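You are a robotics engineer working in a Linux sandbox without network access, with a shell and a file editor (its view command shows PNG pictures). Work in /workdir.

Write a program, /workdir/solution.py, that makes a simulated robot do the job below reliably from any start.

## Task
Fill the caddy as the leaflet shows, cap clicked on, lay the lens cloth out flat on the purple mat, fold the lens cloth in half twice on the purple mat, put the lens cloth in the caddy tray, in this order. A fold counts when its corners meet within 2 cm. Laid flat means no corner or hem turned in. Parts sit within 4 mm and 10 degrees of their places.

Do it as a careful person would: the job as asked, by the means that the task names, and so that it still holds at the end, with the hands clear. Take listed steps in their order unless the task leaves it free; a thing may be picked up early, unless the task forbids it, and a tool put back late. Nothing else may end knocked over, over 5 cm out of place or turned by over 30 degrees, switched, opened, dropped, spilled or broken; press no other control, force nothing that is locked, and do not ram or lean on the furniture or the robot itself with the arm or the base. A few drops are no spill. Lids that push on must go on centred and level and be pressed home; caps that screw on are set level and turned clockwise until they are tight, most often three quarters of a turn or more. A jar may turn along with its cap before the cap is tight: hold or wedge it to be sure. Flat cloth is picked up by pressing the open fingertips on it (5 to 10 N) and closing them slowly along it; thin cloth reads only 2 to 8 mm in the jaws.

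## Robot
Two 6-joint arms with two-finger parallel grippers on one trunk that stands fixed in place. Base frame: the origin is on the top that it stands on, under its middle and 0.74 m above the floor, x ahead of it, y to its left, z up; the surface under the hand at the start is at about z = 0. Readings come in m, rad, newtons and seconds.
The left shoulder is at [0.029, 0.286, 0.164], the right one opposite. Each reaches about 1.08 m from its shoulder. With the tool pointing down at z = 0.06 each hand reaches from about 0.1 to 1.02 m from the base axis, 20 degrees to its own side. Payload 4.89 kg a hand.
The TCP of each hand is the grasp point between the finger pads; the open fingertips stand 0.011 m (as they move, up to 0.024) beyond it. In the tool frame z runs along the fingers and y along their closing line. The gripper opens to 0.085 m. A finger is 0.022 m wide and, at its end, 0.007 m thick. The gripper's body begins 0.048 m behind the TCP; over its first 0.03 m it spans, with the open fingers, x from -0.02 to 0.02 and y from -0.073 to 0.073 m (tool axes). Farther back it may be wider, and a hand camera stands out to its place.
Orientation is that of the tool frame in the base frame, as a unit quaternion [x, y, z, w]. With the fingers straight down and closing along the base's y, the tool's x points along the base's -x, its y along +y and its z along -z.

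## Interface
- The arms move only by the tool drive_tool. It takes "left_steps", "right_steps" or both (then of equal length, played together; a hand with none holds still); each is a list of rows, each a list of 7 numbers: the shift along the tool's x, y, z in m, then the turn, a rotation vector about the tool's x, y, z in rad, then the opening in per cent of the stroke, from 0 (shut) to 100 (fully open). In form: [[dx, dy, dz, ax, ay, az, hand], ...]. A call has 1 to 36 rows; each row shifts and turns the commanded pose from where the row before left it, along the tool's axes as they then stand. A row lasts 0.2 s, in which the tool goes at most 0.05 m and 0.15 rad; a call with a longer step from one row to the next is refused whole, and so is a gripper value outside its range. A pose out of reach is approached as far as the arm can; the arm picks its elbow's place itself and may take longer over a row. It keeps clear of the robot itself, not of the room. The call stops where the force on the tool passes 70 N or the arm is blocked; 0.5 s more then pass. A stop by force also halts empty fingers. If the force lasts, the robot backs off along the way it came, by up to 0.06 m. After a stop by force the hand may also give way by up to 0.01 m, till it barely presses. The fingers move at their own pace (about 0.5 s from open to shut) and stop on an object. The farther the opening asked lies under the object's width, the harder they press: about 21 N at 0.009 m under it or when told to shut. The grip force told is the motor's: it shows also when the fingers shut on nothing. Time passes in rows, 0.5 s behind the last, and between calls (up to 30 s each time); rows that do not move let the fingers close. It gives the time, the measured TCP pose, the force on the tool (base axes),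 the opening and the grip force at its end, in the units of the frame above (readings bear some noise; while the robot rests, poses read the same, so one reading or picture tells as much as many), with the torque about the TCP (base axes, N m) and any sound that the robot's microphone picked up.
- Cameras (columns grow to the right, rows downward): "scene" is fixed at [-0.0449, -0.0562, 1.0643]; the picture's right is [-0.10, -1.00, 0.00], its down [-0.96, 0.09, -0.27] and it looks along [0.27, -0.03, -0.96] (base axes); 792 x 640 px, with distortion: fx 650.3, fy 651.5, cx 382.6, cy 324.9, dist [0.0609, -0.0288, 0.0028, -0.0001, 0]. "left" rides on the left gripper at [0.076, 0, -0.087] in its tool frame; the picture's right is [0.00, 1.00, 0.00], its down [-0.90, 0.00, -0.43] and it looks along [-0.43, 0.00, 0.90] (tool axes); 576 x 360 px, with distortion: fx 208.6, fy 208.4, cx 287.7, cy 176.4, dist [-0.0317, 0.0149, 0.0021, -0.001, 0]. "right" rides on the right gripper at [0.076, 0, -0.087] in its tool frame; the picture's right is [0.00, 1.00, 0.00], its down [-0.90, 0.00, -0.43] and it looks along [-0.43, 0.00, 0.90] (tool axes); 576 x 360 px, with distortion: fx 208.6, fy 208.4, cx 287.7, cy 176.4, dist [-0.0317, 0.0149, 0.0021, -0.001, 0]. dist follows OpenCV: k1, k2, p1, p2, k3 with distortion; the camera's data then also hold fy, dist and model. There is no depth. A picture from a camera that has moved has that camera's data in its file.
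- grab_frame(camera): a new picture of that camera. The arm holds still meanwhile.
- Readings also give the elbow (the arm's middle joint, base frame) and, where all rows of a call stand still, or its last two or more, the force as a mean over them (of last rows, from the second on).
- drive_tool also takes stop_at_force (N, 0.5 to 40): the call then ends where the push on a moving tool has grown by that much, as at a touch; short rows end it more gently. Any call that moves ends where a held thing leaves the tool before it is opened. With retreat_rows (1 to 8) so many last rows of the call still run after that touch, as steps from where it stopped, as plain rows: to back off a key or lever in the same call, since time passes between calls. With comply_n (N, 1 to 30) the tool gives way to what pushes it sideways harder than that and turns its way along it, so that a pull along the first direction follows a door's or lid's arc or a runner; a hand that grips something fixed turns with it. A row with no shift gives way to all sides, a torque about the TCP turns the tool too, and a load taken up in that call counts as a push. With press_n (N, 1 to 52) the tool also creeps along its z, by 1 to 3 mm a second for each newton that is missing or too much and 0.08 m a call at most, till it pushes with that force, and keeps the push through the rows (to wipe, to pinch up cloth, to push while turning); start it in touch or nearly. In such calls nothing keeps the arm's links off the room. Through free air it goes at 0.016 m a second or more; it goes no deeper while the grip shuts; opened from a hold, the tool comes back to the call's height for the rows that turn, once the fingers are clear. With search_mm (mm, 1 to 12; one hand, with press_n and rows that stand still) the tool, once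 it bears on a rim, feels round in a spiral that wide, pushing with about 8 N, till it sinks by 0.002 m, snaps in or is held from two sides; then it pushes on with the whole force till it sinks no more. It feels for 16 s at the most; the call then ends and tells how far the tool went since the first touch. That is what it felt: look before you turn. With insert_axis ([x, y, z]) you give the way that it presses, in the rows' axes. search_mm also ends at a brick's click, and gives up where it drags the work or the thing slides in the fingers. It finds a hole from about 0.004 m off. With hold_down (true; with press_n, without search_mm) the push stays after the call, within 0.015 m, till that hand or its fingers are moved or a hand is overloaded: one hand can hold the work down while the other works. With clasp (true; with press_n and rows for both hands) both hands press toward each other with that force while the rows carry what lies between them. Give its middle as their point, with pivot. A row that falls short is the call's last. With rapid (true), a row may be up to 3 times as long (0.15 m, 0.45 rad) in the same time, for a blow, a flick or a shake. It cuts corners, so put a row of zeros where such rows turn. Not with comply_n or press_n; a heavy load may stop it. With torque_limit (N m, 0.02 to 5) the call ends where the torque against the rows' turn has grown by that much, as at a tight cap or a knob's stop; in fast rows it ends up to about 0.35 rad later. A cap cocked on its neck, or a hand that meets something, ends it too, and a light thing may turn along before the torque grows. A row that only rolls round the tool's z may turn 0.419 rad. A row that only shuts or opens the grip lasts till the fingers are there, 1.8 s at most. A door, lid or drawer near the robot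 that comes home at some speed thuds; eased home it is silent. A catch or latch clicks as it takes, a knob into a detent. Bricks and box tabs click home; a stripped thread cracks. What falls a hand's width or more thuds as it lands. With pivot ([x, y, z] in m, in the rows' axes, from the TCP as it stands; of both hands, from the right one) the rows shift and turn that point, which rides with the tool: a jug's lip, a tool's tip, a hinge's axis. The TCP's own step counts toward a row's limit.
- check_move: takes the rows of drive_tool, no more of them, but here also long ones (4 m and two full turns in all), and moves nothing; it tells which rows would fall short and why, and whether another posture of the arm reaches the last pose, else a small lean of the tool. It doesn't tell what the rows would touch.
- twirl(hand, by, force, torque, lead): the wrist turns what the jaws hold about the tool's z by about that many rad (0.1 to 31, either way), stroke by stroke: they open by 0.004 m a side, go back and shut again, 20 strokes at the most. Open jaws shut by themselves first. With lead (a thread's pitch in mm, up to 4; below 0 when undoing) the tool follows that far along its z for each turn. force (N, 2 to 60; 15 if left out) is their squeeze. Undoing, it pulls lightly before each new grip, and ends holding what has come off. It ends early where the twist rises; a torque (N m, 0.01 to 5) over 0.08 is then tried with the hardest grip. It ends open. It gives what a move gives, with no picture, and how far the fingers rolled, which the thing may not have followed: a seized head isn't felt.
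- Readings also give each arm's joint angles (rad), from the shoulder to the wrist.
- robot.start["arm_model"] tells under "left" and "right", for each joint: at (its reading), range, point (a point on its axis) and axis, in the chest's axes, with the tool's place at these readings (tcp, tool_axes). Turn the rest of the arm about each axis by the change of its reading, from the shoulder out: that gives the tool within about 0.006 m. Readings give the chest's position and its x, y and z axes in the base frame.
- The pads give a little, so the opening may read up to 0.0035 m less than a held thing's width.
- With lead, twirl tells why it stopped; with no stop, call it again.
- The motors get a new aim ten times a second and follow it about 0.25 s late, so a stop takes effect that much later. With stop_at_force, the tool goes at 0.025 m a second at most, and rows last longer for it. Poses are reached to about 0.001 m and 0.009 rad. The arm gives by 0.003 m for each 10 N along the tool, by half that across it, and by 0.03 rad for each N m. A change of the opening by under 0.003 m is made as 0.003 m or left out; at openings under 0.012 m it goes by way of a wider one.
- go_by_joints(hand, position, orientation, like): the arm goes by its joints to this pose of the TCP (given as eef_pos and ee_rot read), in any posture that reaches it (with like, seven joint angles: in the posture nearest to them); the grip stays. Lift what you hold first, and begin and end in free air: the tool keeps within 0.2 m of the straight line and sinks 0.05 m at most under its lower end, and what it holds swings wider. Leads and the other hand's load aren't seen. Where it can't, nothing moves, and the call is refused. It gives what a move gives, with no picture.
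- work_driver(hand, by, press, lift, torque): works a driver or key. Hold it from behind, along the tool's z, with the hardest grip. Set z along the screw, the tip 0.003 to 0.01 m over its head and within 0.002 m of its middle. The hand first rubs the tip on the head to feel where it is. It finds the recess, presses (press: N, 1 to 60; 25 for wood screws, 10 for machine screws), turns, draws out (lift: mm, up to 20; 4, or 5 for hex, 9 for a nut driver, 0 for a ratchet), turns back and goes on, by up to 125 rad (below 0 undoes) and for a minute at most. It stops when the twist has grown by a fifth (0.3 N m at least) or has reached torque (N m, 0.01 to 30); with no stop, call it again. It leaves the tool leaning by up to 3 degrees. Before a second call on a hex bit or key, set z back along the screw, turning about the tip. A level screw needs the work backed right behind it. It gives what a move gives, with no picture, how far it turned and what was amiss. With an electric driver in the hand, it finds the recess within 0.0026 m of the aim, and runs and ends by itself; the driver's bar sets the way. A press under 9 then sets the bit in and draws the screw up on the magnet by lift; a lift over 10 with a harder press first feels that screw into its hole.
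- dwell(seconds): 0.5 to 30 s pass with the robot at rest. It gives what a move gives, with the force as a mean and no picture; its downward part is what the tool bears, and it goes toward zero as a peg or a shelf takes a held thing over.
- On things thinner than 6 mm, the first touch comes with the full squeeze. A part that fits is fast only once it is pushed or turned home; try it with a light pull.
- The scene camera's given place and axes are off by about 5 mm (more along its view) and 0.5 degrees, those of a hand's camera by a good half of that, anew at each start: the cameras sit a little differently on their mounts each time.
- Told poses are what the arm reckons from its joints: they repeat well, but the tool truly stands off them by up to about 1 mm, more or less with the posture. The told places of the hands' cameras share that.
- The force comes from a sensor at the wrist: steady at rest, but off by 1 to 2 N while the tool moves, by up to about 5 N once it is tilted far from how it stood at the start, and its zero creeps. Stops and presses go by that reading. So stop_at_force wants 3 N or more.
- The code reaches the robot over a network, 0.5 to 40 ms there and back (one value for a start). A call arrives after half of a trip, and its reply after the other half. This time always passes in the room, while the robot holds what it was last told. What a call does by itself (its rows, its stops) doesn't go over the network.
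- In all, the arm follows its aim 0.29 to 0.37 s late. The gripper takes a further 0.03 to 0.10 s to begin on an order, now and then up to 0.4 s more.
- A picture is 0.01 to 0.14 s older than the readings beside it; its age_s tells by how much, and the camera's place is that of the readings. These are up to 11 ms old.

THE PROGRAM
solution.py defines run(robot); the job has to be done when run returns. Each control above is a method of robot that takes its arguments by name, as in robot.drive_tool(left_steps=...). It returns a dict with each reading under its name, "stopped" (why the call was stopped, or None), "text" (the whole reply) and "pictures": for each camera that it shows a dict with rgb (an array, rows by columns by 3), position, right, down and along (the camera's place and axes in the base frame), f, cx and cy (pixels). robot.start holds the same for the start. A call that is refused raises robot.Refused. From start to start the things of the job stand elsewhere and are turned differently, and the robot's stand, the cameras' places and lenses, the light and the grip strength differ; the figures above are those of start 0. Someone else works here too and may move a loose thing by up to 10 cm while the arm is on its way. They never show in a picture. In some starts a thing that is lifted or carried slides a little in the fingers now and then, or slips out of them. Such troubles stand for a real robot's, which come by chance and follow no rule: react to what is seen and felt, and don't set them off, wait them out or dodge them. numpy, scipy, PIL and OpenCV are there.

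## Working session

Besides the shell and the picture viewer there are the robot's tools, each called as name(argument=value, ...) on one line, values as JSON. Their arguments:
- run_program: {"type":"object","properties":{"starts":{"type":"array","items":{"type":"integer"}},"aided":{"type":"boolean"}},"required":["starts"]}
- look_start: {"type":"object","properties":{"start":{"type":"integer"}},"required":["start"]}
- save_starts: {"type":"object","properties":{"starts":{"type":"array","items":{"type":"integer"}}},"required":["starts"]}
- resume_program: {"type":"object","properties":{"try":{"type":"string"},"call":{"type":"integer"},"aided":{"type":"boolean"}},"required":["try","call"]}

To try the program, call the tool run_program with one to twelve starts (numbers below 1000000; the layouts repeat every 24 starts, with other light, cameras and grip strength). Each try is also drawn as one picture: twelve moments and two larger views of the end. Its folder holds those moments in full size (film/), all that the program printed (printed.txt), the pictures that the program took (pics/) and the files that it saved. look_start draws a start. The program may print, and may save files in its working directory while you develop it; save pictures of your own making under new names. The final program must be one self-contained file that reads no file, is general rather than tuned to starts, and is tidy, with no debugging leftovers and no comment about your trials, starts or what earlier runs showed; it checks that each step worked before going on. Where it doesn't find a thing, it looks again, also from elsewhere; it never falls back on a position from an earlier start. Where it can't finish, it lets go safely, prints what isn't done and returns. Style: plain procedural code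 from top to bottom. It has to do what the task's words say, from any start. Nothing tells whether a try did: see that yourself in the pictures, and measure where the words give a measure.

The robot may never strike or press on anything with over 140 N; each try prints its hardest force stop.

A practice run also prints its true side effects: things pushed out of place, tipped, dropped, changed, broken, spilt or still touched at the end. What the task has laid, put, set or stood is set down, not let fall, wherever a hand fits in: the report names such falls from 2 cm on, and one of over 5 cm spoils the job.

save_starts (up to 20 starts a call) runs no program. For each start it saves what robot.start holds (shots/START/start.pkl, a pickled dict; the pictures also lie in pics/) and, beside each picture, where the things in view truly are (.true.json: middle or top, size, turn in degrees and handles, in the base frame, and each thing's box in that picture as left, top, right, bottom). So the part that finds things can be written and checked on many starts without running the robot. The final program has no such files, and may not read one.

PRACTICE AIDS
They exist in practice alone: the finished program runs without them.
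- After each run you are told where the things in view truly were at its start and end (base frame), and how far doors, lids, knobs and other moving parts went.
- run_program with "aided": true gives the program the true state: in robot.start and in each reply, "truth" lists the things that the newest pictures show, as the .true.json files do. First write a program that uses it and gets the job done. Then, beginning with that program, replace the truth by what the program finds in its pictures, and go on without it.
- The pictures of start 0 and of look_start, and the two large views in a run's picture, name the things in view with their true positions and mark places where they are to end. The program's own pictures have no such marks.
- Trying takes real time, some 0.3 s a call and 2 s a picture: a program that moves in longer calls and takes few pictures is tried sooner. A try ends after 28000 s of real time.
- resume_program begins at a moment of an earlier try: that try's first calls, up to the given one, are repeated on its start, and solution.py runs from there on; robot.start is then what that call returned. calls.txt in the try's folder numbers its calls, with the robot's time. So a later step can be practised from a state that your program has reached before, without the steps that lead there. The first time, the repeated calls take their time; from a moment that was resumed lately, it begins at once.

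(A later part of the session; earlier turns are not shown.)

```bash
cd /workdir && cat src/see.py src/room.py src/find.py
```

```text
def remounted(pic, mount):
    """The picture with its camera's place and axes corrected by a shift and a turn in the camera's axes."""
    axes = camera_axes(pic)
    right, down, along = Rotation.from_rotvec(mount[3:]).as_matrix().T @ axes
    return {**pic, "position": np.asarray(pic["position"]) + mount[:3] @ axes,
            "right": right, "down": down, "along": along}


def in_sight(pixels):
    """Which pixels of a hand camera lie in the picture and beside the open fingers."""
    u, v = np.abs(pixels[..., 0] - 288), pixels[..., 1]
    limit = np.where(u < 50, 280, 194 + 0.5 * np.maximum(0, u - 100))
    return (u < 284) & (v > 3) & (v < limit)


# ---------------------------------------------------------------- colours

def channels(pic, blur=0.8):
    return cv2.split(cv2.GaussianBlur(pic["rgb"] * pic.get("gain", np.ones(3, np.float32)), (0, 0), blur) + 4)


def grey_gain(pic):
    """The gain of each channel that makes the bare table grey."""
    c = pic["rgb"][:200].reshape(-1, 3).astype(np.float32) + 1
    pale = (c.max(1) < 1.5 * c.min(1)) & (c[:, 1] > 0.97 * np.sqrt(c[:, 0] * c[:, 2])) & (c[:, 1] > 70)
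    return np.median(c[pale, 1:2] / c[pale], axis=0) if pale.any() else np.ones(3, np.float32)


def purple(pic):
    r, g, b = channels(pic)
    return ((g < 0.9 * np.sqrt(r * b)) & (b > 1.05 * r) & (r > 0.88 * g) & (g > 35)).astype(np.float32)


def teal(pic):
    r, g, b = channels(pic)
    return ((r < 0.75 * g) & (b > 0.9 * g) & (b < 1.3 * g) & (g > 30)).astype(np.float32)


def yellow(pic):
    r, g, b = channels(pic)
    return ((b < 0.48 * np.minimum(r, 1.15 * g)) & (g > 35) & (g > 0.76 * r)).astype(np.float32)


def green(pic):
    r, g, b = channels(pic, 0.6)
    return np.clip((g / np.maximum(r, b) - 1.06) / 0.2, 0, 1) * (g > 30)


def blue(pic):
    """Blue, but for the blend that shows where the caddy meets the mat."""
    r, g, b = channels(pic, 0.6)
    blend = ndimage.maximum_filter(purple(pic), 5) * ndimage.maximum_filter(teal(pic), 5) * (b < 2 * r)
    return np.clip((b / r - 1.16) / 0.4, 0, 1) * (g > r + 0.12 * (b - r)) * (g < r + 0.65 * (b - r)) * (b > 30) * (1 - blend)


def largest(mask):
    labels, count = ndimage.label(mask)
    return labels == 1 + np.argmax(np.bincount(labels.ravel())[1:]) if count else mask


def outline_of(mask, grid):
    contours = cv2.findContours(mask.astype(np.uint8), cv2.RETR_EXTERNAL, cv2.CHAIN_APPROX_NONE)[0]
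    c = max(contours, key=len)[:, 0]
    return grid[c[:, 1], c[:, 0]]


# ---------------------------------------------------------------- fitting edges

def placed(place, points):
    """Points given in a thing's own axes, in the base frame; place is x, y and turn."""
    u = way(place[2])
    points = np.asarray(points, float)
    return place[:2] + points[..., :1] * u + points[..., 1:2] * across(u)


def within(place, size, points, margin=0.0):
    """Whether the points lie inside the rectangle at this place, by at least the margin."""
    own = placed(np.array([0, 0, -place[2]]), np.asarray(points) - place[:2])
    return np.all(np.abs(own) < np.asarray(size) / 2 - margin, axis=-1)


def box_edge(middle, size, margin, gap):
    """Points on a rectangle's sides, with their outward normals."""
    points, normals = [], []
    for axis in (0, 1):
        run = np.arange(margin - size[1 - axis] / 2, size[1 - axis] / 2 - margin + 1e-9, gap)
        for sign in (-1, 1):
            n = np.eye(2)[axis] * sign
            points.append(middle + n * size[axis] / 2 + run[:, None] * np.eye(2)[1 - axis])
            normals.append(np.tile(n, (len(run), 1)))
    return np.vstack(points), np.vstack(normals)


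def ring_edge(middle, diameter):
    normals = way(np.linspace(0, 2 * np.pi, 24, endpoint=False)).T
    return middle + normals * diameter / 2, normals


def edge_pixels(pic, image, points, normals, z, reach):
    """Where the image falls most steeply along each normal, and whether that is a clear edge."""
    steps = np.linspace(-reach, reach, 41)
    line = points[:, None] + steps[:, None] * normals[:, None]
    level = np.broadcast_to(np.reshape(z, (-1, 1)), line.shape[:2])
    pixels = project(pic, np.dstack([line, level]))
    fall = -ndimage.gaussian_filter1d(sample(image, pixels), 1.5, axis=1, order=1, mode="nearest")
    peak = fall.max(1)
    weight = np.maximum(fall - 0.6 * peak[:, None], 0) * (np.abs(np.arange(41) - fall.argmax(1)[:, None]) < 8)
    offset = (weight @ steps) / np.maximum(weight.sum(1), 1e-9)
    seen = in_sight(pixels).all(1)
    clear = seen & (np.abs(offset) < 0.8 * reach) & (peak > 0.3 * np.percentile(np.append(peak[seen], 0), 75))
    return project(pic, np.c_[points + offset[:, None] * normals, level[:, 0]]), clear


def edge_misses(pic, pixels, points, normals, z):
    """How far, in pixels, the seen edge lies from the model's."""
    r = rays(pic, pixels)
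    depth = (z - pic["position"][2]) / r[:, 2]
    hits = pic["position"][:2] + r[:, :2] * depth[:, None]
    return ((hits - points) * normals).sum(1) * pic["f"] / depth
# ---------------------------------------------------------------- the mat and the caddy

MAT_TOP = 0.002


def mat_edge(mat):
    """The mat's border; mat is x, y, turn, length and width."""
    points, normals = box_edge(np.zeros(2), np.ones(2), 0.06, 0.04)
    return placed(mat[:3], points * mat[3:5]), placed(mat[:3] * [0, 0, 1], normals)


def rough_box(pic, mask, z):
    """Middle, turn and sides of the rectangle round the largest patch of a colour, or None."""
    grid = plan_grid((0.35, -0.2), (0.4, 0.7), 0.004)
    patch = largest(ndimage.binary_opening(from_above(pic, mask, grid, z) > 0.5, iterations=2))
    if patch.sum() * 0.004 ** 2 < 0.01:
        return None
    middle, size, turn = cv2.minAreaRect(outline_of(patch, grid).astype(np.float32))
    quarters = int(np.round(turn / 90))
    return np.array([*middle, np.radians(turn - 90 * quarters), *(size[::-1] if quarters % 2 else size)])


def calibrate(views, mat):
    """Fit the mat and the mounts of both hand cameras to the mat's border in all the views."""
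    def parts(x):
        return x[:5], dict(zip(HANDS, x[5:].reshape(2, 6)))

    def misses(x):
        mat, mounts = parts(x)
        points, normals = mat_edge(mat)
        out = [edge_misses(remounted(pic, mounts[hand]), pixels[ok], points[ok], normals[ok], z[ok]) / 0.4
               for (hand, pic), (pixels, ok, z) in zip(views, found)]
        return np.concatenate(out + [x[5:] / np.tile([0.004] * 3 + [0.006] * 3, 2)])

    x = np.concatenate([mat, S["mount"]["left"], S["mount"]["right"]])
    for reach in (0.02, 0.009, 0.006):
        mat, mounts = parts(x)
        points, normals = mat_edge(mat)
        found = []
        for hand, raw in views:
            pic = remounted(raw, mounts[hand])
            r, g, b = channels(pic, 0.6)
            z = np.where(((pic["position"][:2] - points) * normals).sum(1) > 0, 0.0, MAT_TOP)
            found.append((*edge_pixels(pic, 0.35 * r + 0.65 * b - 1.1 * g, points, normals, z, reach), z))
        fit = least_squares(misses, x, loss="cauchy", x_scale=0.001)
        x = fit.x
    S["mat"], S["mount"] = parts(x)
    return float(np.median(np.abs(fit.fun)) * 0.4)


CADDY_SIZE = np.array([0.251, 0.195])
CADDY_TOP = 0.02
TRAY = np.array([-0.0275, 0.0])
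TRAY_SIDE = 0.183
SEATS = {"brush": np.array([0.094, -0.002]), "tube": np.array([0.094, -0.075]), "bottle": np.array([0.094, 0.075])}


def fit_place(pic, place, edges, reaches):
    """Move a flat model till its edges lie on the picture's; gives the place and the share of edges that fit.

    Each edge is an image that falls outward across it, points, normals, and its heights
    where it faces the camera and where it faces away."""
    for reach in reaches:
        found = []
        for image, points, normals, facing_z, away_z in edges:
            outward = placed(place * [0, 0, 1], normals)
            z = np.where(((pic["position"][:2] - placed(place, points)) * outward).sum(1) > 0, facing_z, away_z)
            pixels, ok = edge_pixels(pic, image, placed(place, points), outward, z, reach)
            found.append((pixels[ok], points[ok], outward[ok], z[ok]))
        pixels, points, outward, z = (np.concatenate(part) for part in zip(*found))
        if len(z) < 12:
            return place, 0.0
        start = place

        def misses(x):
            return np.append(edge_misses(pic, pixels, placed(x, points), outward, z), (x - start) * [20, 20, 2])

        place = least_squares(misses, start, loss="cauchy", f_scale=0.5, x_scale=0.001).x
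    return place, float(np.mean(np.abs(misses(place)[:-3]) < 1.2))


def fit_caddy(pic, place):
    """The caddy's place from its border, its tray and the rims of its empty holes."""
    r, g, b = channels(pic, 0.6)
    border = [(g - r, *box_edge(np.zeros(2), CADDY_SIZE, 0.015, 0.008), 0.0, CADDY_TOP)]
    place = fit_place(pic, place, border, (0.012, 0.006))[0]
    rims = {"tube": ring_edge(SEATS["tube"], 0.0232), "bottle": ring_edge(SEATS["bottle"], 0.0314),
            "brush": box_edge(SEATS["brush"], np.array([0.016, 0.104]), 0.004, 0.004),
            "tray": box_edge(TRAY, np.full(2, TRAY_SIDE), 0.008, 0.006)}
    inner = [(-np.log(g), *rim, CADDY_TOP, CADDY_TOP) for name, rim in rims.items() if name not in S["done"]]
    return fit_place(pic, place, border + inner, (0.0035, 0.0025))


def find_caddy(pic, least=0.6):
    """Note the caddy's place if the picture shows at least this share of it in its own colour."""
    cell, mask, covered = 0.003, teal(pic), yellow(pic)
    grid = plan_grid((0.35, -0.2), (0.4, 0.7), 0.01)
    middle = grid[largest(from_above(pic, mask, grid, CADDY_TOP) > 0.5)]
    best, place = least, None
    for turn in np.arange(-0.6, 0.61, 0.05) if len(middle) else []:
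        grid = placed(np.append(middle.mean(0), turn), plan_grid((0.0, 0.0), (0.24, 0.24), cell))
        pixels = project(pic, np.dstack([grid, np.full(grid.shape[:2], CADDY_TOP)]))
        votes = sample(1.3 * mask + 0.3 * covered - 0.3, pixels) * in_sight(pixels)
        share = ndimage.uniform_filter(votes, np.round(CADDY_SIZE / cell).astype(int), mode="constant")
        if share.max() > best:
            best, place = share.max(), np.append(grid.reshape(-1, 2)[share.argmax()], turn)
    if place is None:
        return False
    place, fitting = fit_caddy(pic, place)
    log("caddy", np.round(place, 4), "%.2f %.2f" % (best, fitting))
    if fitting > 0.6:
        S["caddy"] = place
    return fitting > 0.6


def raw_picture(hand):
    pic = S["robot"].grab_frame(camera=hand)["pictures"][hand]
    if hand not in S["gain"]:
        S["gain"][hand] = grey_gain(pic)
    return {**pic, "gain": S["gain"][hand]}


def look(hand):
    return remounted(raw_picture(hand), S["mount"][hand])


def on_mat(dx, dy):
    return placed(S["mat"][:3], [dx, dy])


def over_mat(points, margin=0.0):
    return within(S["mat"][:3], S["mat"][3:5], points, margin)


def over_tray(points, margin=0.0):
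    return within(np.append(placed(S["caddy"], TRAY), S["caddy"][2]), TRAY_SIDE, points, margin)


def find_mat():
    """Find the mat and the caddy, and calibrate both hand cameras on the mat."""
    park("left")
    for x, y in ((0.36, -0.12), (0.4, -0.4), (0.36, 0.15), (0.46, -0.2)):
        travel("right", pose([x, y, 0.4], 0.0), 0.3)
        first = raw_picture("right")
        mat = rough_box(first, purple(first), MAT_TOP)
        if mat is not None and min(mat[3:]) > 0.3:
            break
    else:
        raise Trouble("the purple mat was not found")
    S["mat"] = mat
    views = [("right", first)]
    for dx, dy, z, heading in ((0.0, -0.02, 0.28, -1.57), (0.12, -0.12, 0.12, 0.0), (0.12, 0.14, 0.12, 1.57), (0.0, 0.0, 0.28, 1.57)):
        travel("right", pose([*on_mat(dx, dy), z], heading), 0.12)
        views.append(("right", raw_picture("right")))
    if calibrate(views, mat) > 0.5:
        raise Trouble("the mat's border does not fit the pictures")
    S["views"] = views
    if not any(find_caddy(remounted(raw, S["mount"]["right"])) for _, raw in views):
        search_caddy()


def search_caddy():
    for dx, dy in ((0.0, -0.25), (0.05, -0.15), (0.05, -0.35)):
        travel("right", pose([*on_mat(dx, dy), 0.36], 0.0), 0.2)
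        if find_caddy(look("right")):
            return
    raise Trouble("the caddy was not found")
# ---------------------------------------------------------------- finding the parts

# radius, height, and for the upright parts their coloured bands (colour, from z, to z)
PARTS = {
    "brush": {"radius": 0.0065, "height": 0.013, "grasp": 0.027},
    "tube": {"radius": 0.011, "height": 0.072, "grasp": 0.066, "bands": [(green, 0.005, 0.021), (green, 0.053, 0.063)]},
    "bottle": {"radius": 0.015, "height": 0.099, "grasp": 0.07, "bands": [(blue, 0.051, 0.063)]},
    "cap": {"radius": 0.011, "height": 0.025, "grasp": 0.028, "bands": [(blue, 0.002, 0.025)]},
}


def upright_sightings(pic, name, foot=0.0):
    """Places where a patch of the picture has the colour and the size of the part's band."""
    radius, found = PARTS[name]["radius"], []
    for colour, low, high in PARTS[name]["bands"]:
        weight = colour(pic)
        labels, count = ndimage.label(weight > 0)
        patches = np.arange(1, count + 1)
        weight *= weight > 0.35 * np.append(0, ndimage.maximum(weight, labels, patches))[labels]
        areas = ndimage.sum(weight, labels, patches)
        middles = np.reshape(ndimage.center_of_mass(weight, labels, patches), (-1, 2))[:, ::-1]
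        keep = (areas > 6) & in_sight(middles)
        for area, ray in zip(areas[keep], rays(pic, middles[keep])):
            if ray[2] > -0.2:
                continue
            depth = (foot + (low + high) / 2 - pic["position"][2]) / ray[2]
            slant = unit(ray)
            face = 2 * radius * (high - low) * np.linalg.norm(slant[:2])
            xy = pic["position"][:2] + ray[:2] * depth
            if high < PARTS[name]["height"]:
                xy += 0.95 * radius * unit(ray[:2])
            else:
                face -= np.pi * radius ** 2 * slant[2]
            size = area / (face * (pic["f"] / depth) ** 2 * np.linalg.norm(ray))
            if 0.4 < size < 1.7:
                found.append(np.array([*xy, size]))
    return found


def brush_sightings(pic, middle, half, foot=0.0):
    """Places and turns of a dark bar with a tan tip."""
    cell = 0.002
    grid = plan_grid(middle, half, cell)
    pixels = project(pic, np.dstack([grid, np.full(grid.shape[:2], foot + 0.008)]))
    r, g, b = (sample(c, pixels, 1.0) for c in channels(pic, 0.6))
    seen = in_sight(pixels)
    bright = ndimage.maximum_filter(cv2.blur(np.maximum(g, b), (3, 3)), 15)
    dark = seen * np.clip((0.62 - np.maximum.reduce([r, g, b]) / bright) / 0.15, 0, 1)
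    tan = seen * np.clip((r / g - 1.05) / 0.09, 0, 1) * np.clip((g / b - 1.02) / 0.06, 0, 1) * (g < 1.6 * b)
    cells = np.argwhere((cv2.blur(dark, (3, 3)) > 0.7) & (ndimage.maximum_filter(tan, 45) > 0.5))
    turns = np.radians(np.arange(0, 360, 6))

    def mean_of(image, alongs, acrosses):
        spots = np.array([[placed(np.array([0, 0, turn]), [s, t]) for s in alongs for t in acrosses] for turn in turns])
        index = cells[:, None, None] + np.round(spots / cell).astype(int) + 32
        return np.pad(image, 32)[index[..., 0], index[..., 1]].mean(-1)

    handle, tip = np.linspace(-0.047, 0.019, 7), (0.036, 0.041, 0.046)
    score = (0.7 * (mean_of(dark, handle, (-0.003, 0.003)) - mean_of(dark, handle[::2], (-0.017, 0.017)) / 2
                    - mean_of(dark, (-0.058, 0.028), (0.0,)) / 2)
             + 0.3 * (mean_of(tan, tip, (-0.003, 0.003)) - mean_of(tan, tip, (-0.015, 0.015)) / 2))
    found = []
    for i in sorted(np.flatnonzero(score.max(1) > 0.8), key=lambda i: -score[i].max()):
        if all(dist(grid[tuple(cells[i])], other[:2]) > 0.04 for other in found):
            found.append(np.array([*grid[tuple(cells[i])], turns[score[i].argmax()], score[i].max()]))
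    return found


def fit_brush(pic, place, foot=0.0):
    """The brush's place from the edges of its dark handle."""
    points, normals = box_edge(np.array([-0.014, 0.0]), np.array([0.072, 0.013]), 0.003, 0.002)
    ferrule = normals[:, 0] > 0.5
    edge = (-channels(pic, 0.6)[1], points, normals, foot + np.where(ferrule, 0.013, 0.002), foot + np.where(ferrule, 0.013, 0.011))
    return fit_place(pic, place, [edge], (0.005, 0.003))


def sightings(pic, name, middle, half, foot=0.0):
    if name == "brush":
        return brush_sightings(pic, middle, half, foot)
    return [s for s in upright_sightings(pic, name, foot) if np.all(np.abs(s[:2] - middle) < half)]


def sight_near(pic, name, xy, within, foot=0.0):
    """The part's place in the picture, if it is within that distance of xy."""
    seen = [s for s in sightings(pic, name, xy, (within + 0.07,) * 2, foot) if dist(s[:2], xy) < within]
    if not seen:
        return None
    nearest = min(seen, key=lambda s: dist(s[:2], xy))
    if name == "brush":
        place, share = fit_brush(pic, nearest[:3], foot)
        return place if share > 0.35 else None
    return np.array([*np.mean([s[:2] for s in seen if dist(s[:2], nearest[:2]) < 0.006], axis=0), 0.0])


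def agreed_place(name, views):
    """The place at which the most views show the part, if at least two do."""
    best, place = 1.0, None
    for guess in (s for view in views for s in view):
        alike = [min(view, key=lambda s: dist(s[:2], guess[:2])) for view in views if view]
        alike = [s for s in alike if dist(s[:2], guess[:2]) < 0.009]
        support = sum(min(s[-1], 1.0) for s in alike)
        if len(alike) > 1 and support > best:
            best, place = support, np.array([*np.mean([s[:2] for s in alike], axis=0), guess[2] * (name == "brush")])
    return place


def cloth_cells(pic, z=0.015, cell=0.003):
    """Places in plan that the picture shows covered by the cloth."""
    grid = plan_grid((0.25, -0.1), (0.5, 0.65), cell)
    return grid[largest(from_above(pic, yellow(pic), grid, z) > 0.5)]


def survey_stands():
    """Poses to look from: first across the table beside the mat, then down on the cloth, then from the other sides."""
    for dx, dy, heading in ((0.17, 0.04, 1.57), (0.02, 0.04, 1.57), (-0.12, 0.1, 1.75)):
        yield pose([*on_mat(dx, dy), 0.25], heading, 0.4 * way(heading))
    if len(S["cloth"]):
        middle = S["cloth"].mean(0)
        for heading, shift in ((2.6, (0.05, 0.0)), (1.6, (0.07, 0.03)), (2.0, (0.09, -0.02))):
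            yield pose([*(middle + shift), 0.2], heading)
    for dx, dy, heading in ((0.1, 0.18, 1.0), (0.1, 0.3, -1.57), (-0.1, 0.3, -1.57), (0.05, 0.0, 0.0), (0.0, -0.05, -1.57)):
        yield pose([*on_mat(dx, dy), 0.25], heading, 0.3 * way(heading))


def survey(names):
    """Look over the table, from more places if need be, till the parts are found; gives those that are not."""
    park("left")
    views, missing, S["cloth"] = {name: [] for name in names}, list(names), []
    for count, stand in enumerate(survey_stands()):
        if count >= 3 and shortfall({"right": route_to("right", stand, 0.2)}):
            continue
        travel("right", stand, 0.2, grip=STROKE)
        pic = look("right")
        if count == 2:
            S["cloth"] = cloth_cells(pic)
        for name in missing:
            views[name].append([s for s in sightings(pic, name, on_mat(-0.05, 0.0), (0.38, 0.46))
                                if all(dist(s[:2], seat_of(done)[:2]) > 0.04 for done in S["done"])])
        if count >= 2:
            found = {name: agreed_place(name, views[name]) for name in missing}
            S["parts"].update({name: place for name, place in found.items() if place is not None})
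            missing = [name for name, place in found.items() if place is None]
            if not missing:
                break
    return missing
```

```bash
cd /workdir && cat src/parts.py; cat folds.py; cat st.py; cat build.sh; ls runs/039_88* 
```

```text
# ---------------------------------------------------------------- filling the caddy

CARRY = 0.19            # a carried part passes over all the others at this height
FLOORS = {"brush": 0.0155, "tube": 0.004, "bottle": 0.004, "cap": 0.0815}


def jaw_opening(name):
    return 2 * PARTS[name]["radius"] + 0.013


def hand_clearance(q, opening, name=None):
    """The least gap in plan between the hand at this pose and the parts other than the named one."""
    half = opening / 2
    # each block of the hand: height of its underside over the TCP, reach back and ahead, half width
    blocks = [(-0.024, -0.012, 0.012, half + 0.012), (0.008, -0.02, 0.02, half + 0.034),
              (0.04, -0.04, 0.04, half + 0.036), (0.068, -0.1, 0.04, 0.04)]
    gap = 0.015
    for other, place in S["parts"].items():
        if other == name:
            continue
        spine = placed(place, [[s, 0.0] for s in (np.linspace(-0.045, 0.045, 7) if other == "brush" else [0.0])])
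        s, t = (spine - q[:2]) @ way(q[3]), np.abs((spine - q[:2]) @ across(way(q[3])))
        for under, back, ahead, side in blocks:
            if q[2] + under < PARTS[other]["height"] + 0.003:
                out = np.c_[np.maximum(back - s, s - ahead), t - side]
                apart = np.linalg.norm(np.maximum(out, 0), axis=1) + np.minimum(out.max(1), 0)
                gap = min(gap, apart.min() - PARTS[other]["radius"])
    return gap


def cloth_under_fingers(q, name):
    """The share of the fingers' landing places that the cloth covers."""
    if q[2] > 0.06 or not len(S["cloth"]):
        return 0.0
    s, t = (S["cloth"] - q[:2]) @ way(q[3]), (S["cloth"] - q[:2]) @ across(way(q[3]))
    return np.sum((np.abs(s) < 0.013) & (np.abs(t) < jaw_opening(name) / 2 + 0.01)) * 0.003 ** 2 / (0.026 * 0.034)


def grasp_pose(name, place, heading, along=0.0):
    return pose([*placed(place, [along, 0.0]), PARTS[name]["grasp"]], heading)


def viewing_pose(name, grasp):
    back = {"brush": 0.0, "cap": -0.02}.get(name, 0.03)
    return pose([*(grasp[:2] - back * way(grasp[3])), 0.14], grasp[3])


def choose_grasp(hand, name):
    """The heading and the point along the part with the most room, among those that the arm can take."""
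    place = S["parts"][name]
    if name == "brush":
        options = [(place[2] + turn, along) for turn in (0.0, np.pi) for along in (-0.01, 0.005, -0.025)]
    else:
        options = [(heading, 0.0) for heading in np.radians(np.arange(0, 360, 15))]

    def merit(option):
        q = grasp_pose(name, place, *option)
        return (hand_clearance(q, jaw_opening(name), name) - 0.03 * cloth_under_fingers(q, name)
                - 0.001 * abs(roll_of(hand, q)) - 0.1 * abs(option[1] + 0.01))

    for option in sorted(options, key=merit, reverse=True):
        q = grasp_pose(name, place, *option)
        if abs(roll_of(hand, q)) < ROLL_RANGE - 0.1 and not shortfall(
                {hand: route_to(hand, viewing_pose(name, q), 0.14) + [at_height(q, 0.14), q, at_height(q, CARRY)]}):
            return option
    return None


def holds(hand, name):
    return abs(width(hand) - 2 * PARTS[name]["radius"]) < 0.004


def hover_over(hand, name):
    """Come over the part and follow it if it has been moved; gives the grasp pose, or None."""
    park(OTHER[hand])
    option = None
    for _ in range(5):
        old, option = S["parts"][name], option or choose_grasp(hand, name)
        if option is None:
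            return None
        travel(hand, viewing_pose(name, grasp_pose(name, old, *option)), 0.14, grip=STROKE)
        pic = look(hand)
        place = sight_near(pic, name, old[:2], 0.13, S["feet"].get(name, 0.0))
        debug_part(name, old, place)
        if place is None:
            del S["parts"][name]
            return None
        S["parts"][name], S["cloth"] = place, cloth_cells(pic)
        q = grasp_pose(name, place, option[0] + place[2] - old[2], option[1])
        if dist(place[:2], old[:2]) > 0.008 or abs(wrap(place[2] - old[2])) > 0.15:
            option = None
        elif cloth_under_fingers(q, name) < 0.1 or (better := choose_grasp(hand, name)) in (option, None):
            return q
        else:
            option = better
    return q if option else None


def take(hand, name):
    """Pick the part up; gives how it sits in the hand (ahead, slid down, turn), or None."""
    q = hover_over(hand, name)
    if q is None:
        return None
    foot = S["feet"].pop(name, 0.0)
    q[2] += foot
    log("clearance %.3f cloth %.2f" % (hand_clearance(q, jaw_opening(name), name), cloth_under_fingers(q, name)))
    go(hand, at_height(q, 0.14), at_height(q, q[2] + 0.015), grip=jaw_opening(name))
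    go(hand, q, step=0.01)
    still([hand], [0.0, 0.0])
    say("shut")
    if holds(hand, name):
        place = None if name == "brush" else sight_near(look(hand), name, S["parts"][name][:2], 0.02, foot)
        place = S["parts"][name] if place is None else place
        debug_part(name, S["parts"][name], place)
        q = here(hand)
        go(hand, at_height(q, q[2] + 0.025), at_height(q, CARRY))
        if holds(hand, name):
            return np.array([(place[:2] - q[:2]) @ way(q[3]), 0.0, np.pi * np.round((place[2] - q[3]) / np.pi)])
    let_go(hand, name)
    return None


def let_go(hand, name):
    still([hand], [jaw_opening(name)] * 2)
    go(hand, shifted(hand, [0, 0, 0.02]), at_height(here(hand), max(0.15, here(hand)[2] + 0.04)))


def pose_for(name, held, place, foot):
    """The hand's pose that puts the part that it holds at this place."""
    heading = place[2] - held[2] * (name == "brush")
    return pose([*(place[:2] - held[0] * way(heading)), foot + PARTS[name]["grasp"] + held[1]], heading)


def slide_in_hand(pic, hand, name, held):
    """How far an upright part has slid down in the fingers since it was taken."""
    q = here(hand)
    axis = q[:2] + held[0] * way(q[3])
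    best, slide = 0.004, 0.0
    for drop in np.arange(0.0, 0.02, 0.002) if name != "brush" else []:
        place = sight_near(pic, name, axis, 0.015, q[2] - PARTS[name]["grasp"] - drop)
        if place is not None and dist(place[:2], axis) < best:
            best, slide = dist(place[:2], axis), drop
    return slide


def set_aside(hand, name, held):
    """Stand the held part on the mat, where both hands reach it."""
    spots = [on_mat(dx, dy) for dy in (0.1, 0.0) for dx in (0.03, 0.12, -0.06)]
    spot = next(s for s in spots if all(dist(s, p[:2]) > 0.08 for n, p in S["parts"].items() if n != name))
    place = np.array([*spot, -np.pi / 2 * SIDE[hand] + held[2] * (name == "brush")])
    q = pose_for(name, held, place, MAT_TOP)
    travel(hand, at_height(q, q[2] + 0.02), CARRY)
    go(hand, at_height(q, q[2] - 0.003), step=0.004, stop_at_force=3.0)
    let_go(hand, name)
    S["parts"][name] = place * [1, 1, name == "brush"]


def seat_of(name):
    turn = S["caddy"][2] - np.pi / 2 * (name == "brush")
    return np.array([*placed(S["caddy"], SEATS["bottle" if name == "cap" else name]), turn])


def view_caddy(turn=0.0):
    """A picture of the row of seats from in front of it, with the caddy's place brought up to date."""
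    for _ in range(4):
        old = S["caddy"]
        travel("right", pose([*placed(old, [0.13, 0.036 * np.sin(turn)]), 0.15], old[2] + turn), CARRY)
        pic = look("right")
        if not find_caddy(pic, 0.25):
            search_caddy()
        elif dist(old[:2], S["caddy"][:2]) < 0.01:
            return pic
    raise Trouble("the caddy's seats were not found")


def put_in(name, held):
    """Bring the held part over its seat and lower it in; tells whether it went down all the way."""
    rim = FLOORS["bottle"] + PARTS["bottle"]["height"] if name == "cap" else CADDY_TOP
    for _ in range(3):
        pic = view_caddy(-np.pi / 2 - held[2] if name == "brush" else 0.0)
        held[1] = slide_in_hand(pic, "right", name, held)
        log("slide", held)
        q = pose_for(name, held, seat_of(name), FLOORS[name])
        sunk = q[2] + {"brush": 0.003, "cap": 0.016}.get(name, 0.007)
        travel("right", pose_for(name, held, seat_of(name), rim + 0.014), 0.15)
        if not holds("right", name):
            return False
        if not go("right", at_height(q, q[2] - 0.008), step=0.004, stop_at_force=4.0)["stopped"]:
            continue
        say("down")
        touched = here("right")[2]
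        if touched > sunk:
            say("search", still(["right"], [0.0] * 3, press_n=8, search_mm=4))
        if here("right")[2] < max(sunk, touched - 0.012):
            if name == "cap":
                still(["right"], [0.0] * 4, press_n=14)
            return True
    return False


def sits_well(name):
    pic = view_caddy()
    seat = seat_of(name)
    place = sight_near(pic, name, seat[:2], 0.03, FLOORS[name])
    log("sits", name, None if place is None else np.round(1000 * (place - seat)[:2], 1))
    if place is None:
        return False
    S["parts"][name], S["feet"][name] = place, FLOORS[name]
    if name == "brush":
        return dist(place[:2], seat[:2]) < 0.003 and abs(wrap(place[2] - seat[2])) < 0.05
    return dist(place[:2], seat[:2]) < 0.007


def press_cap():
    """Press the cap home with the shut fingertips; tells whether it was heard to snap."""
    top = pose([*seat_of("cap")[:2], FLOORS["cap"] + PARTS["cap"]["height"] + 0.024], S["caddy"][2])
    travel("right", at_height(top, top[2] + 0.02), 0.16, grip=0.0)
    still(["right"], [0.0])
    go("right", at_height(top, top[2] + 0.003), step=0.01)
    for push in (25, 38, 50):
        say("press", still(["right"], [0.0] * 7, press_n=push))
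        if S["snapped"]:
            break
    go("right", at_height(top, 0.17))
    return S["snapped"]


def seat_part(name):
    """One attempt to bring the part to its seat; tells whether it sits there."""
    if name not in S["parts"] and survey([name]):
        draw_out()      # it may lie under the cloth
        if survey([name]):
            raise Trouble(f"the {name} was not found")
    hand = "right" if in_reach("right", S["parts"][name]) else "left"
    held = take(hand, name)
    if held is None:
        return False
    S["snapped"] = False
    if hand == "left" or not put_in(name, held):
        if holds(hand, name):
            set_aside(hand, name, held)
        return False
    let_go(hand, name)
    S["parts"][name], S["feet"][name] = seat_of(name), FLOORS[name]
    S["done"].append(name)
    clicked = name != "cap" or press_cap()
    if not (sits_well(name) and clicked):
        S["done"].remove(name)
    return name in S["done"]


def fill_caddy():
    survey(list(PARTS))
    say("surveyed")
    for name in PARTS:
        if not any(seat_part(name) for _ in range(7)):
            raise Trouble(f"the {name} could not be put in its place")
# folds.py PREFIXES: per fold attempt, corner offsets after fold 1 and fold 2
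import sys,glob,re,numpy as np
def C(l): return np.array([[int(v) for v in c.split()] for c in l.split(' C ')[1].split(' open')[0].split(', ')])
def attempts(d):
    out=[]; cur=None; lack=None
    for l in open(d+'/log.txt'):
        if l.startswith('   area') and float(l.split()[1])>0.9: lack=l.split(None,1)[1].strip()
        if l.startswith('[strip]') and ' C ' in l: cur={'one':C(l),'lack':lack}
        if l.startswith('[quarter]') and cur: cur['two']=C(l); out.append(cur)
        if l.startswith('[tray]') and out: out[-1]['tray']=C(l)
    for a in out:
        K=a['one']; o=np.argsort(K[:,1])
        a['idx']=[*o[2:][np.argsort(K[o[2:],0])],*o[:2][np.argsort(K[o[:2],0])][::-1]]
    return out
sp=lambda K,n:max(np.linalg.norm((a-b)[:n]) for a in K for b in K)
if __name__=='__main__':
  for p in sys.argv[1].split(','):
    for d in sorted(glob.glob(f'runs/{p}_*'),key=lambda f:int(f.split('start')[-1].split('_')[0])):
        for a in attempts(d):
            U,L,l,u=a['one'][a['idx']]; f=lambda v:'%3d %3d'%tuple(v[:2])
            K=a['two'][a['idx']]
            print(d[5:8],d.split('start')[-1],'| U+',f(U-L),'z%2d U-'%U[2],f(u-l),'z%2d'%u[2],'L %d | rel L+: U+'%np.linalg.norm(L-l),f(K[0]-K[1]),'L-',f(K[2]-K[1]),'U-',f(K[3]-K[1]),'z',*['%2d'%z for z in K[:,2]],'| %2.0f/%2.0f'%(sp(K,2),sp(K,3)),'T %2.0f/%2.0f'%(sp(a['tray'],2),sp(a['tray'],3)) if 'tray' in a else '',a['lack'].replace('lacks ','').replace('blunt ','').replace(', ',' ') if len(sys.argv)>2 else '')
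import sys,glob,re
for d in sorted(glob.glob(f'runs/{sys.argv[1]}_*'),key=lambda f:int(f.split('start')[-1].split('_')[0])):
    out=[]; t=0
    for l in open(d+'/log.txt'):
        m=re.search(r' t=(\d+)',l); t=m[1] if m else t
        if l.startswith('sits cap'): out.append(f'cap@{t}')
        elif l.startswith('   area'): out.append(l.split()[1][1:4] if l.split()[1][0]=='0' else l.split()[1][:4])
        elif l.startswith('[taut'): out.append('|')
        elif l.startswith('smooth'): out.append({'[0.-1.]':'v','[-0.1.]':'^','[1.0.]':'>','[-1.-0.]':'<','[-1.0.]':'<','[0.1.]':'^','[-0.-1.]':'v','[1.-0.]':'>'}[l[7:l.index(']')+1].replace(' ','')]+{'0.25':'','0.12':"'",'0.0':'"'}[l[l.index(']')+1:].split()[0]])
        elif l.startswith('[held'): out.append(f'FOLD@{t}')
        elif l.startswith('strips'): out.append('s'+re.sub(r'\s+',',',re.search(r'\[\s*(.*?)\s*\]',l)[1]).join('()'))
        elif l.startswith('SPREAD'): out.append('<'+l.split()[1]+'>')
        elif l.startswith('[gripped'): out.append('TRAY')
        elif 'STOP' in l and '70' in l[:120] and 'force' in l: out.append('!70')
        elif l.startswith('TROUBLE'): out.append(l.strip())
    print(d.split('start')[-1]+':',' '.join(out),f'end@{t}')
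#!/bin/bash
cd /workdir/src; for f in motion cam see room find parts cloth fold dbg exp; do [ -f $f.py ] && { cat $f.py; echo; }; done > ../solution.py; cd ..
if [ -n "$1" ]; then python3 - "$1" "$2" >> solution.py <<'P'
import sys,glob,base64,re
fs=sorted(glob.glob(sys.argv[1]+'/state_*.pkl'),key=lambda f:int(re.findall(r'state_(\d+)',f)[0]))
f=[f for f in fs if int(re.findall(r'state_(\d+)',f)[0])<=int(sys.argv[2])][-1]
print('_STATE = %r'%base64.b64encode(open(f,'rb').read()).decode()); print('_CALL0 = %s'%sys.argv[2])
P
fi
python3 -m py_compile solution.pyls: cannot access 'runs/039_88*': No such file or directory
```

```bash
cd /workdir && ls -d runs/039* ; for s in 88 61 56 70; do echo == $s; grep -E "^(spans|inset|SPREAD|HEIGHTS|strips|spine|\[far|\[quarter|\[tray|\[laid|\[held|\[gripped|\[hang)" runs/039_*start$s/log.txt | cut -c1-230 | tail -22; done
```

```text
runs/039_start56
runs/039_start57
runs/039_start61
runs/039_start68
runs/039_start69
runs/039_start70
runs/039_start71
runs/039_start72
runs/039_start74
runs/039_start76
runs/039_start79
runs/039_start88
== 88
[far] #217 t=385/873 l 410 340 299 h-1.6 w85.2 | r 310 -21 170 h0.0 w85.2  C 470 -163 3, 478 112 6, 201 119 5, 197 -150 3 open 1.00 top 14
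HEIGHTS [-3.1  5.3]
[held] #222 t=396/895 l 338 101 46 h-1.6 w2.3 | r 333 -148 46 h-1.6 w2.3  C 454 -162 3, 460 113 5, 216 119 5, 211 -151 3 open 0.90 top 34
[hang] #223 t=399/907 l 426 104 170 h-1.6 w2.3 | r 425 -145 170 h-1.6 w2.3  C 435 -154 22, 439 115 20, 427 117 21, 439 -139 27 open 0.09 top 159
[laid] #224 t=403/926 l 256 103 30 h-1.6 w2.3 | r 254 -144 31 h-1.6 w2.3  C 378 -155 11, 382 116 7, 381 119 3, 374 -157 11 open 0.48 top 20
strips [0. 0.] widths [136.6, 134.1]
strips [7.5 0. ] widths [135.8, 122.7]
strips [8. 8.] widths [136.6, 131.1]
spine [-19.4 -19.1 -19.7 -20.2 -20.2 -20.2 -19.6] [381.7 -19.1] [243.8 -20.5]
[held] #259 t=478/1066 l 379 -19 46 h-3.1 w2.3 | r 260 -20 48 h0.0 w2.0  C 379 -136 16, 380 96 7, 387 103 3, 377 -138 15 open 0.46 top 43
[hang] #260 t=481/1082 l 371 70 169 h-3.1 w2.3 | r 250 69 170 h0.0 w2.0  C 370 61 32, 372 90 34, 379 81 20, 371 54 27 open 0.10 top 162
[laid] #261 t=485/1103 l 370 -101 34 h-3.1 w2.3 | r 250 -98 32 h0.0 w2.0  C 369 -15 5, 368 20 11, 377 23 3, 372 22 3 open 0.25 top 28
[quarter] #266 t=493/1122 l 411 339 300 h-1.6 w85.2 | r 320 -41 359 h0.0 w85.2  C 369 -15 5, 369 20 12, 378 23 3, 372 22 3 open 0.26 top 25
SPREAD 39.1
spans [135. 132. 133. 134.]
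inset 0.01200000000000001
inset None
[gripped] #283 t=542/1182 l 303 -96 48 h-3.2 w3.2  C 369 -15 5, 369 20 14, 377 23 3, 372 22 3 open 0.24 top 39
[tray] #289 t=558/1218 l 329 -331 199 h-0.0 w85.2  C 331 -296 7, 325 -267 19, 333 -254 5, 330 -256 5 open 0.27 top 28
SPREAD 42.0
spans [134. 140. 131. 128.]
== 61
[far] #187 t=321/651 l 459 389 300 h-1.6 w85.3 | r 360 29 171 h0.0 w85.3  C 230 -116 6, 500 -110 3, 492 163 3, 220 159 3 open 1.00 top 13
HEIGHTS [-0.1  6.5]
[held] #192 t=332/669 l 355 150 47 h-1.5 w2.5 | r 364 -100 47 h-1.5 w1.9  C 244 -117 10, 486 -107 3, 474 167 3, 233 157 3 open 0.89 top 34
[hang] #193 t=335/680 l 474 155 170 h-1.6 w2.5 | r 476 -96 170 h-1.6 w1.9  C 469 -108 21, 475 -105 21, 469 167 26, 463 163 20 open 0.08 top 157
[laid] #194 t=339/693 l 306 154 30 h-1.6 w2.5 | r 305 -95 31 h-1.6 w1.9  C 427 -110 6, 429 -108 10, 427 168 4, 431 165 3 open 0.47 top 18
strips [0. 0.] widths [139.0, 138.5]
strips [7. 7.] widths [140.0, 139.6]
spine [28.6 28.3 28.7 30.  29.8 29.3 29.5] [432.1  28.1] [293.1  30.4]
[held] #217 t=394/803 l 430 28 46 h-3.2 w2.5 | r 309 30 48 h-0.0 w2.5  C 430 -95 6, 424 -91 9, 427 149 5, 436 149 3 open 0.45 top 42
[hang] #218 t=398/821 l 420 119 170 h-3.1 w2.5 | r 299 120 169 h-0.0 w2.5  C 422 105 20, 423 107 36, 411 138 29, 421 130 22 open 0.10 top 164
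[laid] #219 t=402/848 l 422 -49 32 h-3.1 w2.5 | r 301 -51 32 h0.0 w2.8  C 422 71 4, 429 52 3, 414 75 7, 422 73 5 open 0.23 top 28
[quarter] #224 t=408/867 l 458 389 301 h-1.6 w85.3 | r 371 9 360 h0.0 w84.9  C 422 73 5, 428 52 4, 412 80 7, 421 76 6 open 0.25 top 26
SPREAD 32.2
spans [133. 133. 130. 136.]
inset 0.009500000000000008
inset None
[gripped] #236 t=440/928 r 357 -43 49 h0.1 w3.1  C 422 73 4, 429 53 3, 413 75 8, 421 75 6 open 0.23 top 50
[tray] #242 t=452/981 r 380 -284 200 h-0.0 w85.3  C 391 -225 7, 395 -243 5, 387 -233 11, 391 -224 9 open 0.26 top 27
SPREAD 19.4
spans [140. 147. 131. 134.]
== 56
[far] #198 t=378/811 l 459 390 300 h-1.6 w85.1 | r 359 29 170 h-0.0 w85.1  C 504 -90 3, 499 184 3, 224 175 3, 233 -97 3 open 0.99 top 8
HEIGHTS [-0.5  1.3]
[held] #203 t=388/834 l 361 166 45 h-1.5 w2.5 | r 368 -80 46 h-1.5 w2.5  C 489 -91 3, 482 182 3, 239 178 3, 247 -97 3 open 0.90 top 34
[hang] #204 t=391/848 l 474 153 169 h-1.6 w2.5 | r 475 -92 169 h-1.6 w2.5  C 486 -104 21, 480 164 24, 478 168 21, 486 -100 25 open 0.08 top 156
[laid] #205 t=395/865 l 304 153 30 h-1.6 w2.5 | r 304 -92 31 h-1.6 w2.5  C 428 -106 9, 430 164 4, 428 169 3, 416 -97 10 open 0.47 top 19
strips [0. 0.] widths [140.6, 139.6]
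strips [8.  7.5] widths [137.0, 136.0]
spine [30.3 30.7 30.4 30.6 31.3 31.4 31.7] [431.   29.7] [292.  32.]
[held] #229 t=450/989 l 429 30 47 h-3.2 w3.6 | r 310 32 47 h-0.0 w2.0  C 426 -89 11, 428 149 5, 435 154 3, 422 -81 10 open 0.46 top 42
[hang] #230 t=453/1005 l 419 121 170 h-3.1 w3.6 | r 299 121 169 h0.0 w2.0  C 418 110 29, 413 142 29, 424 147 22, 415 110 27 open 0.11 top 162
[laid] #231 t=458/1030 l 419 -49 33 h-3.1 w3.1 | r 299 -50 32 h0.0 w2.0  C 417 61 14, 415 69 21, 426 74 18, 417 69 10 open 0.24 top 35
[quarter] #236 t=465/1050 l 460 390 300 h-1.6 w85.1 | r 370 10 360 h0.0 w85.1  C 417 62 11, 415 71 18, 426 76 15, 417 71 8 open 0.26 top 32
SPREAD 16.6
spans [137. 138. 133. 138.]
inset 0.01100000000000001
inset 0.005500000000000005
[gripped] #248 t=497/1102 r 352 -45 49 h-0.0 w2.5  C 416 68 7, 411 68 13, 425 81 14, 415 75 3 open 0.23 top 45
[tray] #254 t=508/1150 r 375 -277 200 h0.0 w85.1  C 369 -210 7, 357 -214 12, 368 -195 18, 368 -200 5 open 0.26 top 32
SPREAD 22.0
spans [132. 142. 131. 133.]
== 70
inset 0.015500000000000014
[far] #330 t=626/1489 l 412 340 300 h-1.6 w85.1 | r 311 -19 170 h-0.0 w85.1  C 175 -162 9, 445 -165 3, 448 110 3, 172 110 3 open 0.98 top 13
HEIGHTS [0.3 0.7]
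[held] #335 t=641/1532 l 311 95 46 h-1.6 w2.7 | r 309 -151 46 h-1.6 w2.3  C 190 -163 11, 432 -163 3, 432 110 3, 188 110 3 open 0.89 top 34
[hang] #336 t=645/1548 l 426 103 170 h-1.6 w2.7 | r 427 -143 169 h-1.6 w2.3  C 421 -157 24, 436 -152 24, 434 119 23, 431 114 20 open 0.10 top 159
[laid] #337 t=649/1569 l 256 102 31 h-1.6 w2.7 | r 255 -141 31 h-1.6 w2.3  C 375 -161 3, 377 -157 3, 381 118 10, 381 116 7 open 0.47 top 20
strips [0. 0.] widths [141.0, 142.8]
strips [4. 5.] widths [133.3, 134.1]
strips [7.5 7.5] widths [137.2, 137.8]
spine [-20.1 -20.2 -20.4 -20.3 -20.1 -20.3 -14.9] [382.7 -21.8] [242.7 -17.6]
[held] #370 t=721/1702 l 381 -22 47 h-3.2 w1.5 | r 260 -19 46 h-0.0 w1.9  C 380 -145 3, 373 -140 6, 376 104 10, 384 100 10 open 0.44 top 40
[hang] #371 t=725/1715 l 370 71 170 h-3.1 w1.5 | r 250 71 171 h0.0 w1.9  C 374 77 19, 367 38 35, 371 91 30, 375 92 23 open 0.11 top 161
[laid] #372 t=729/1732 l 372 -100 32 h-3.2 w1.5 | r 251 -96 35 h-0.0 w1.9  C 375 23 4, 361 -20 3, 368 24 12, 374 23 11 open 0.23 top 34
[quarter] #377 t=736/1751 l 409 340 300 h-1.6 w84.7 | r 320 -39 360 h0.0 w85.1  C 375 23 4, 361 -19 3, 369 26 11, 374 24 10 open 0.24 top 27
SPREAD 45.7
spans [131. 132. 127. 131.]
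inset 0.006500000000000006
inset None
[gripped] #393 t=782/1823 l 303 -94 49 h-3.2 w3.0  C 375 23 5, 362 -20 3, 371 20 10, 374 24 10 open 0.23 top 44
[tray] #399 t=799/1876 l 330 -332 200 h-0.0 w85.1  C 342 -264 7, 337 -279 5, 342 -281 9, 341 -268 17 open 0.26 top 39
SPREAD 17.0
spans [138. 145. 131. 132.]
```

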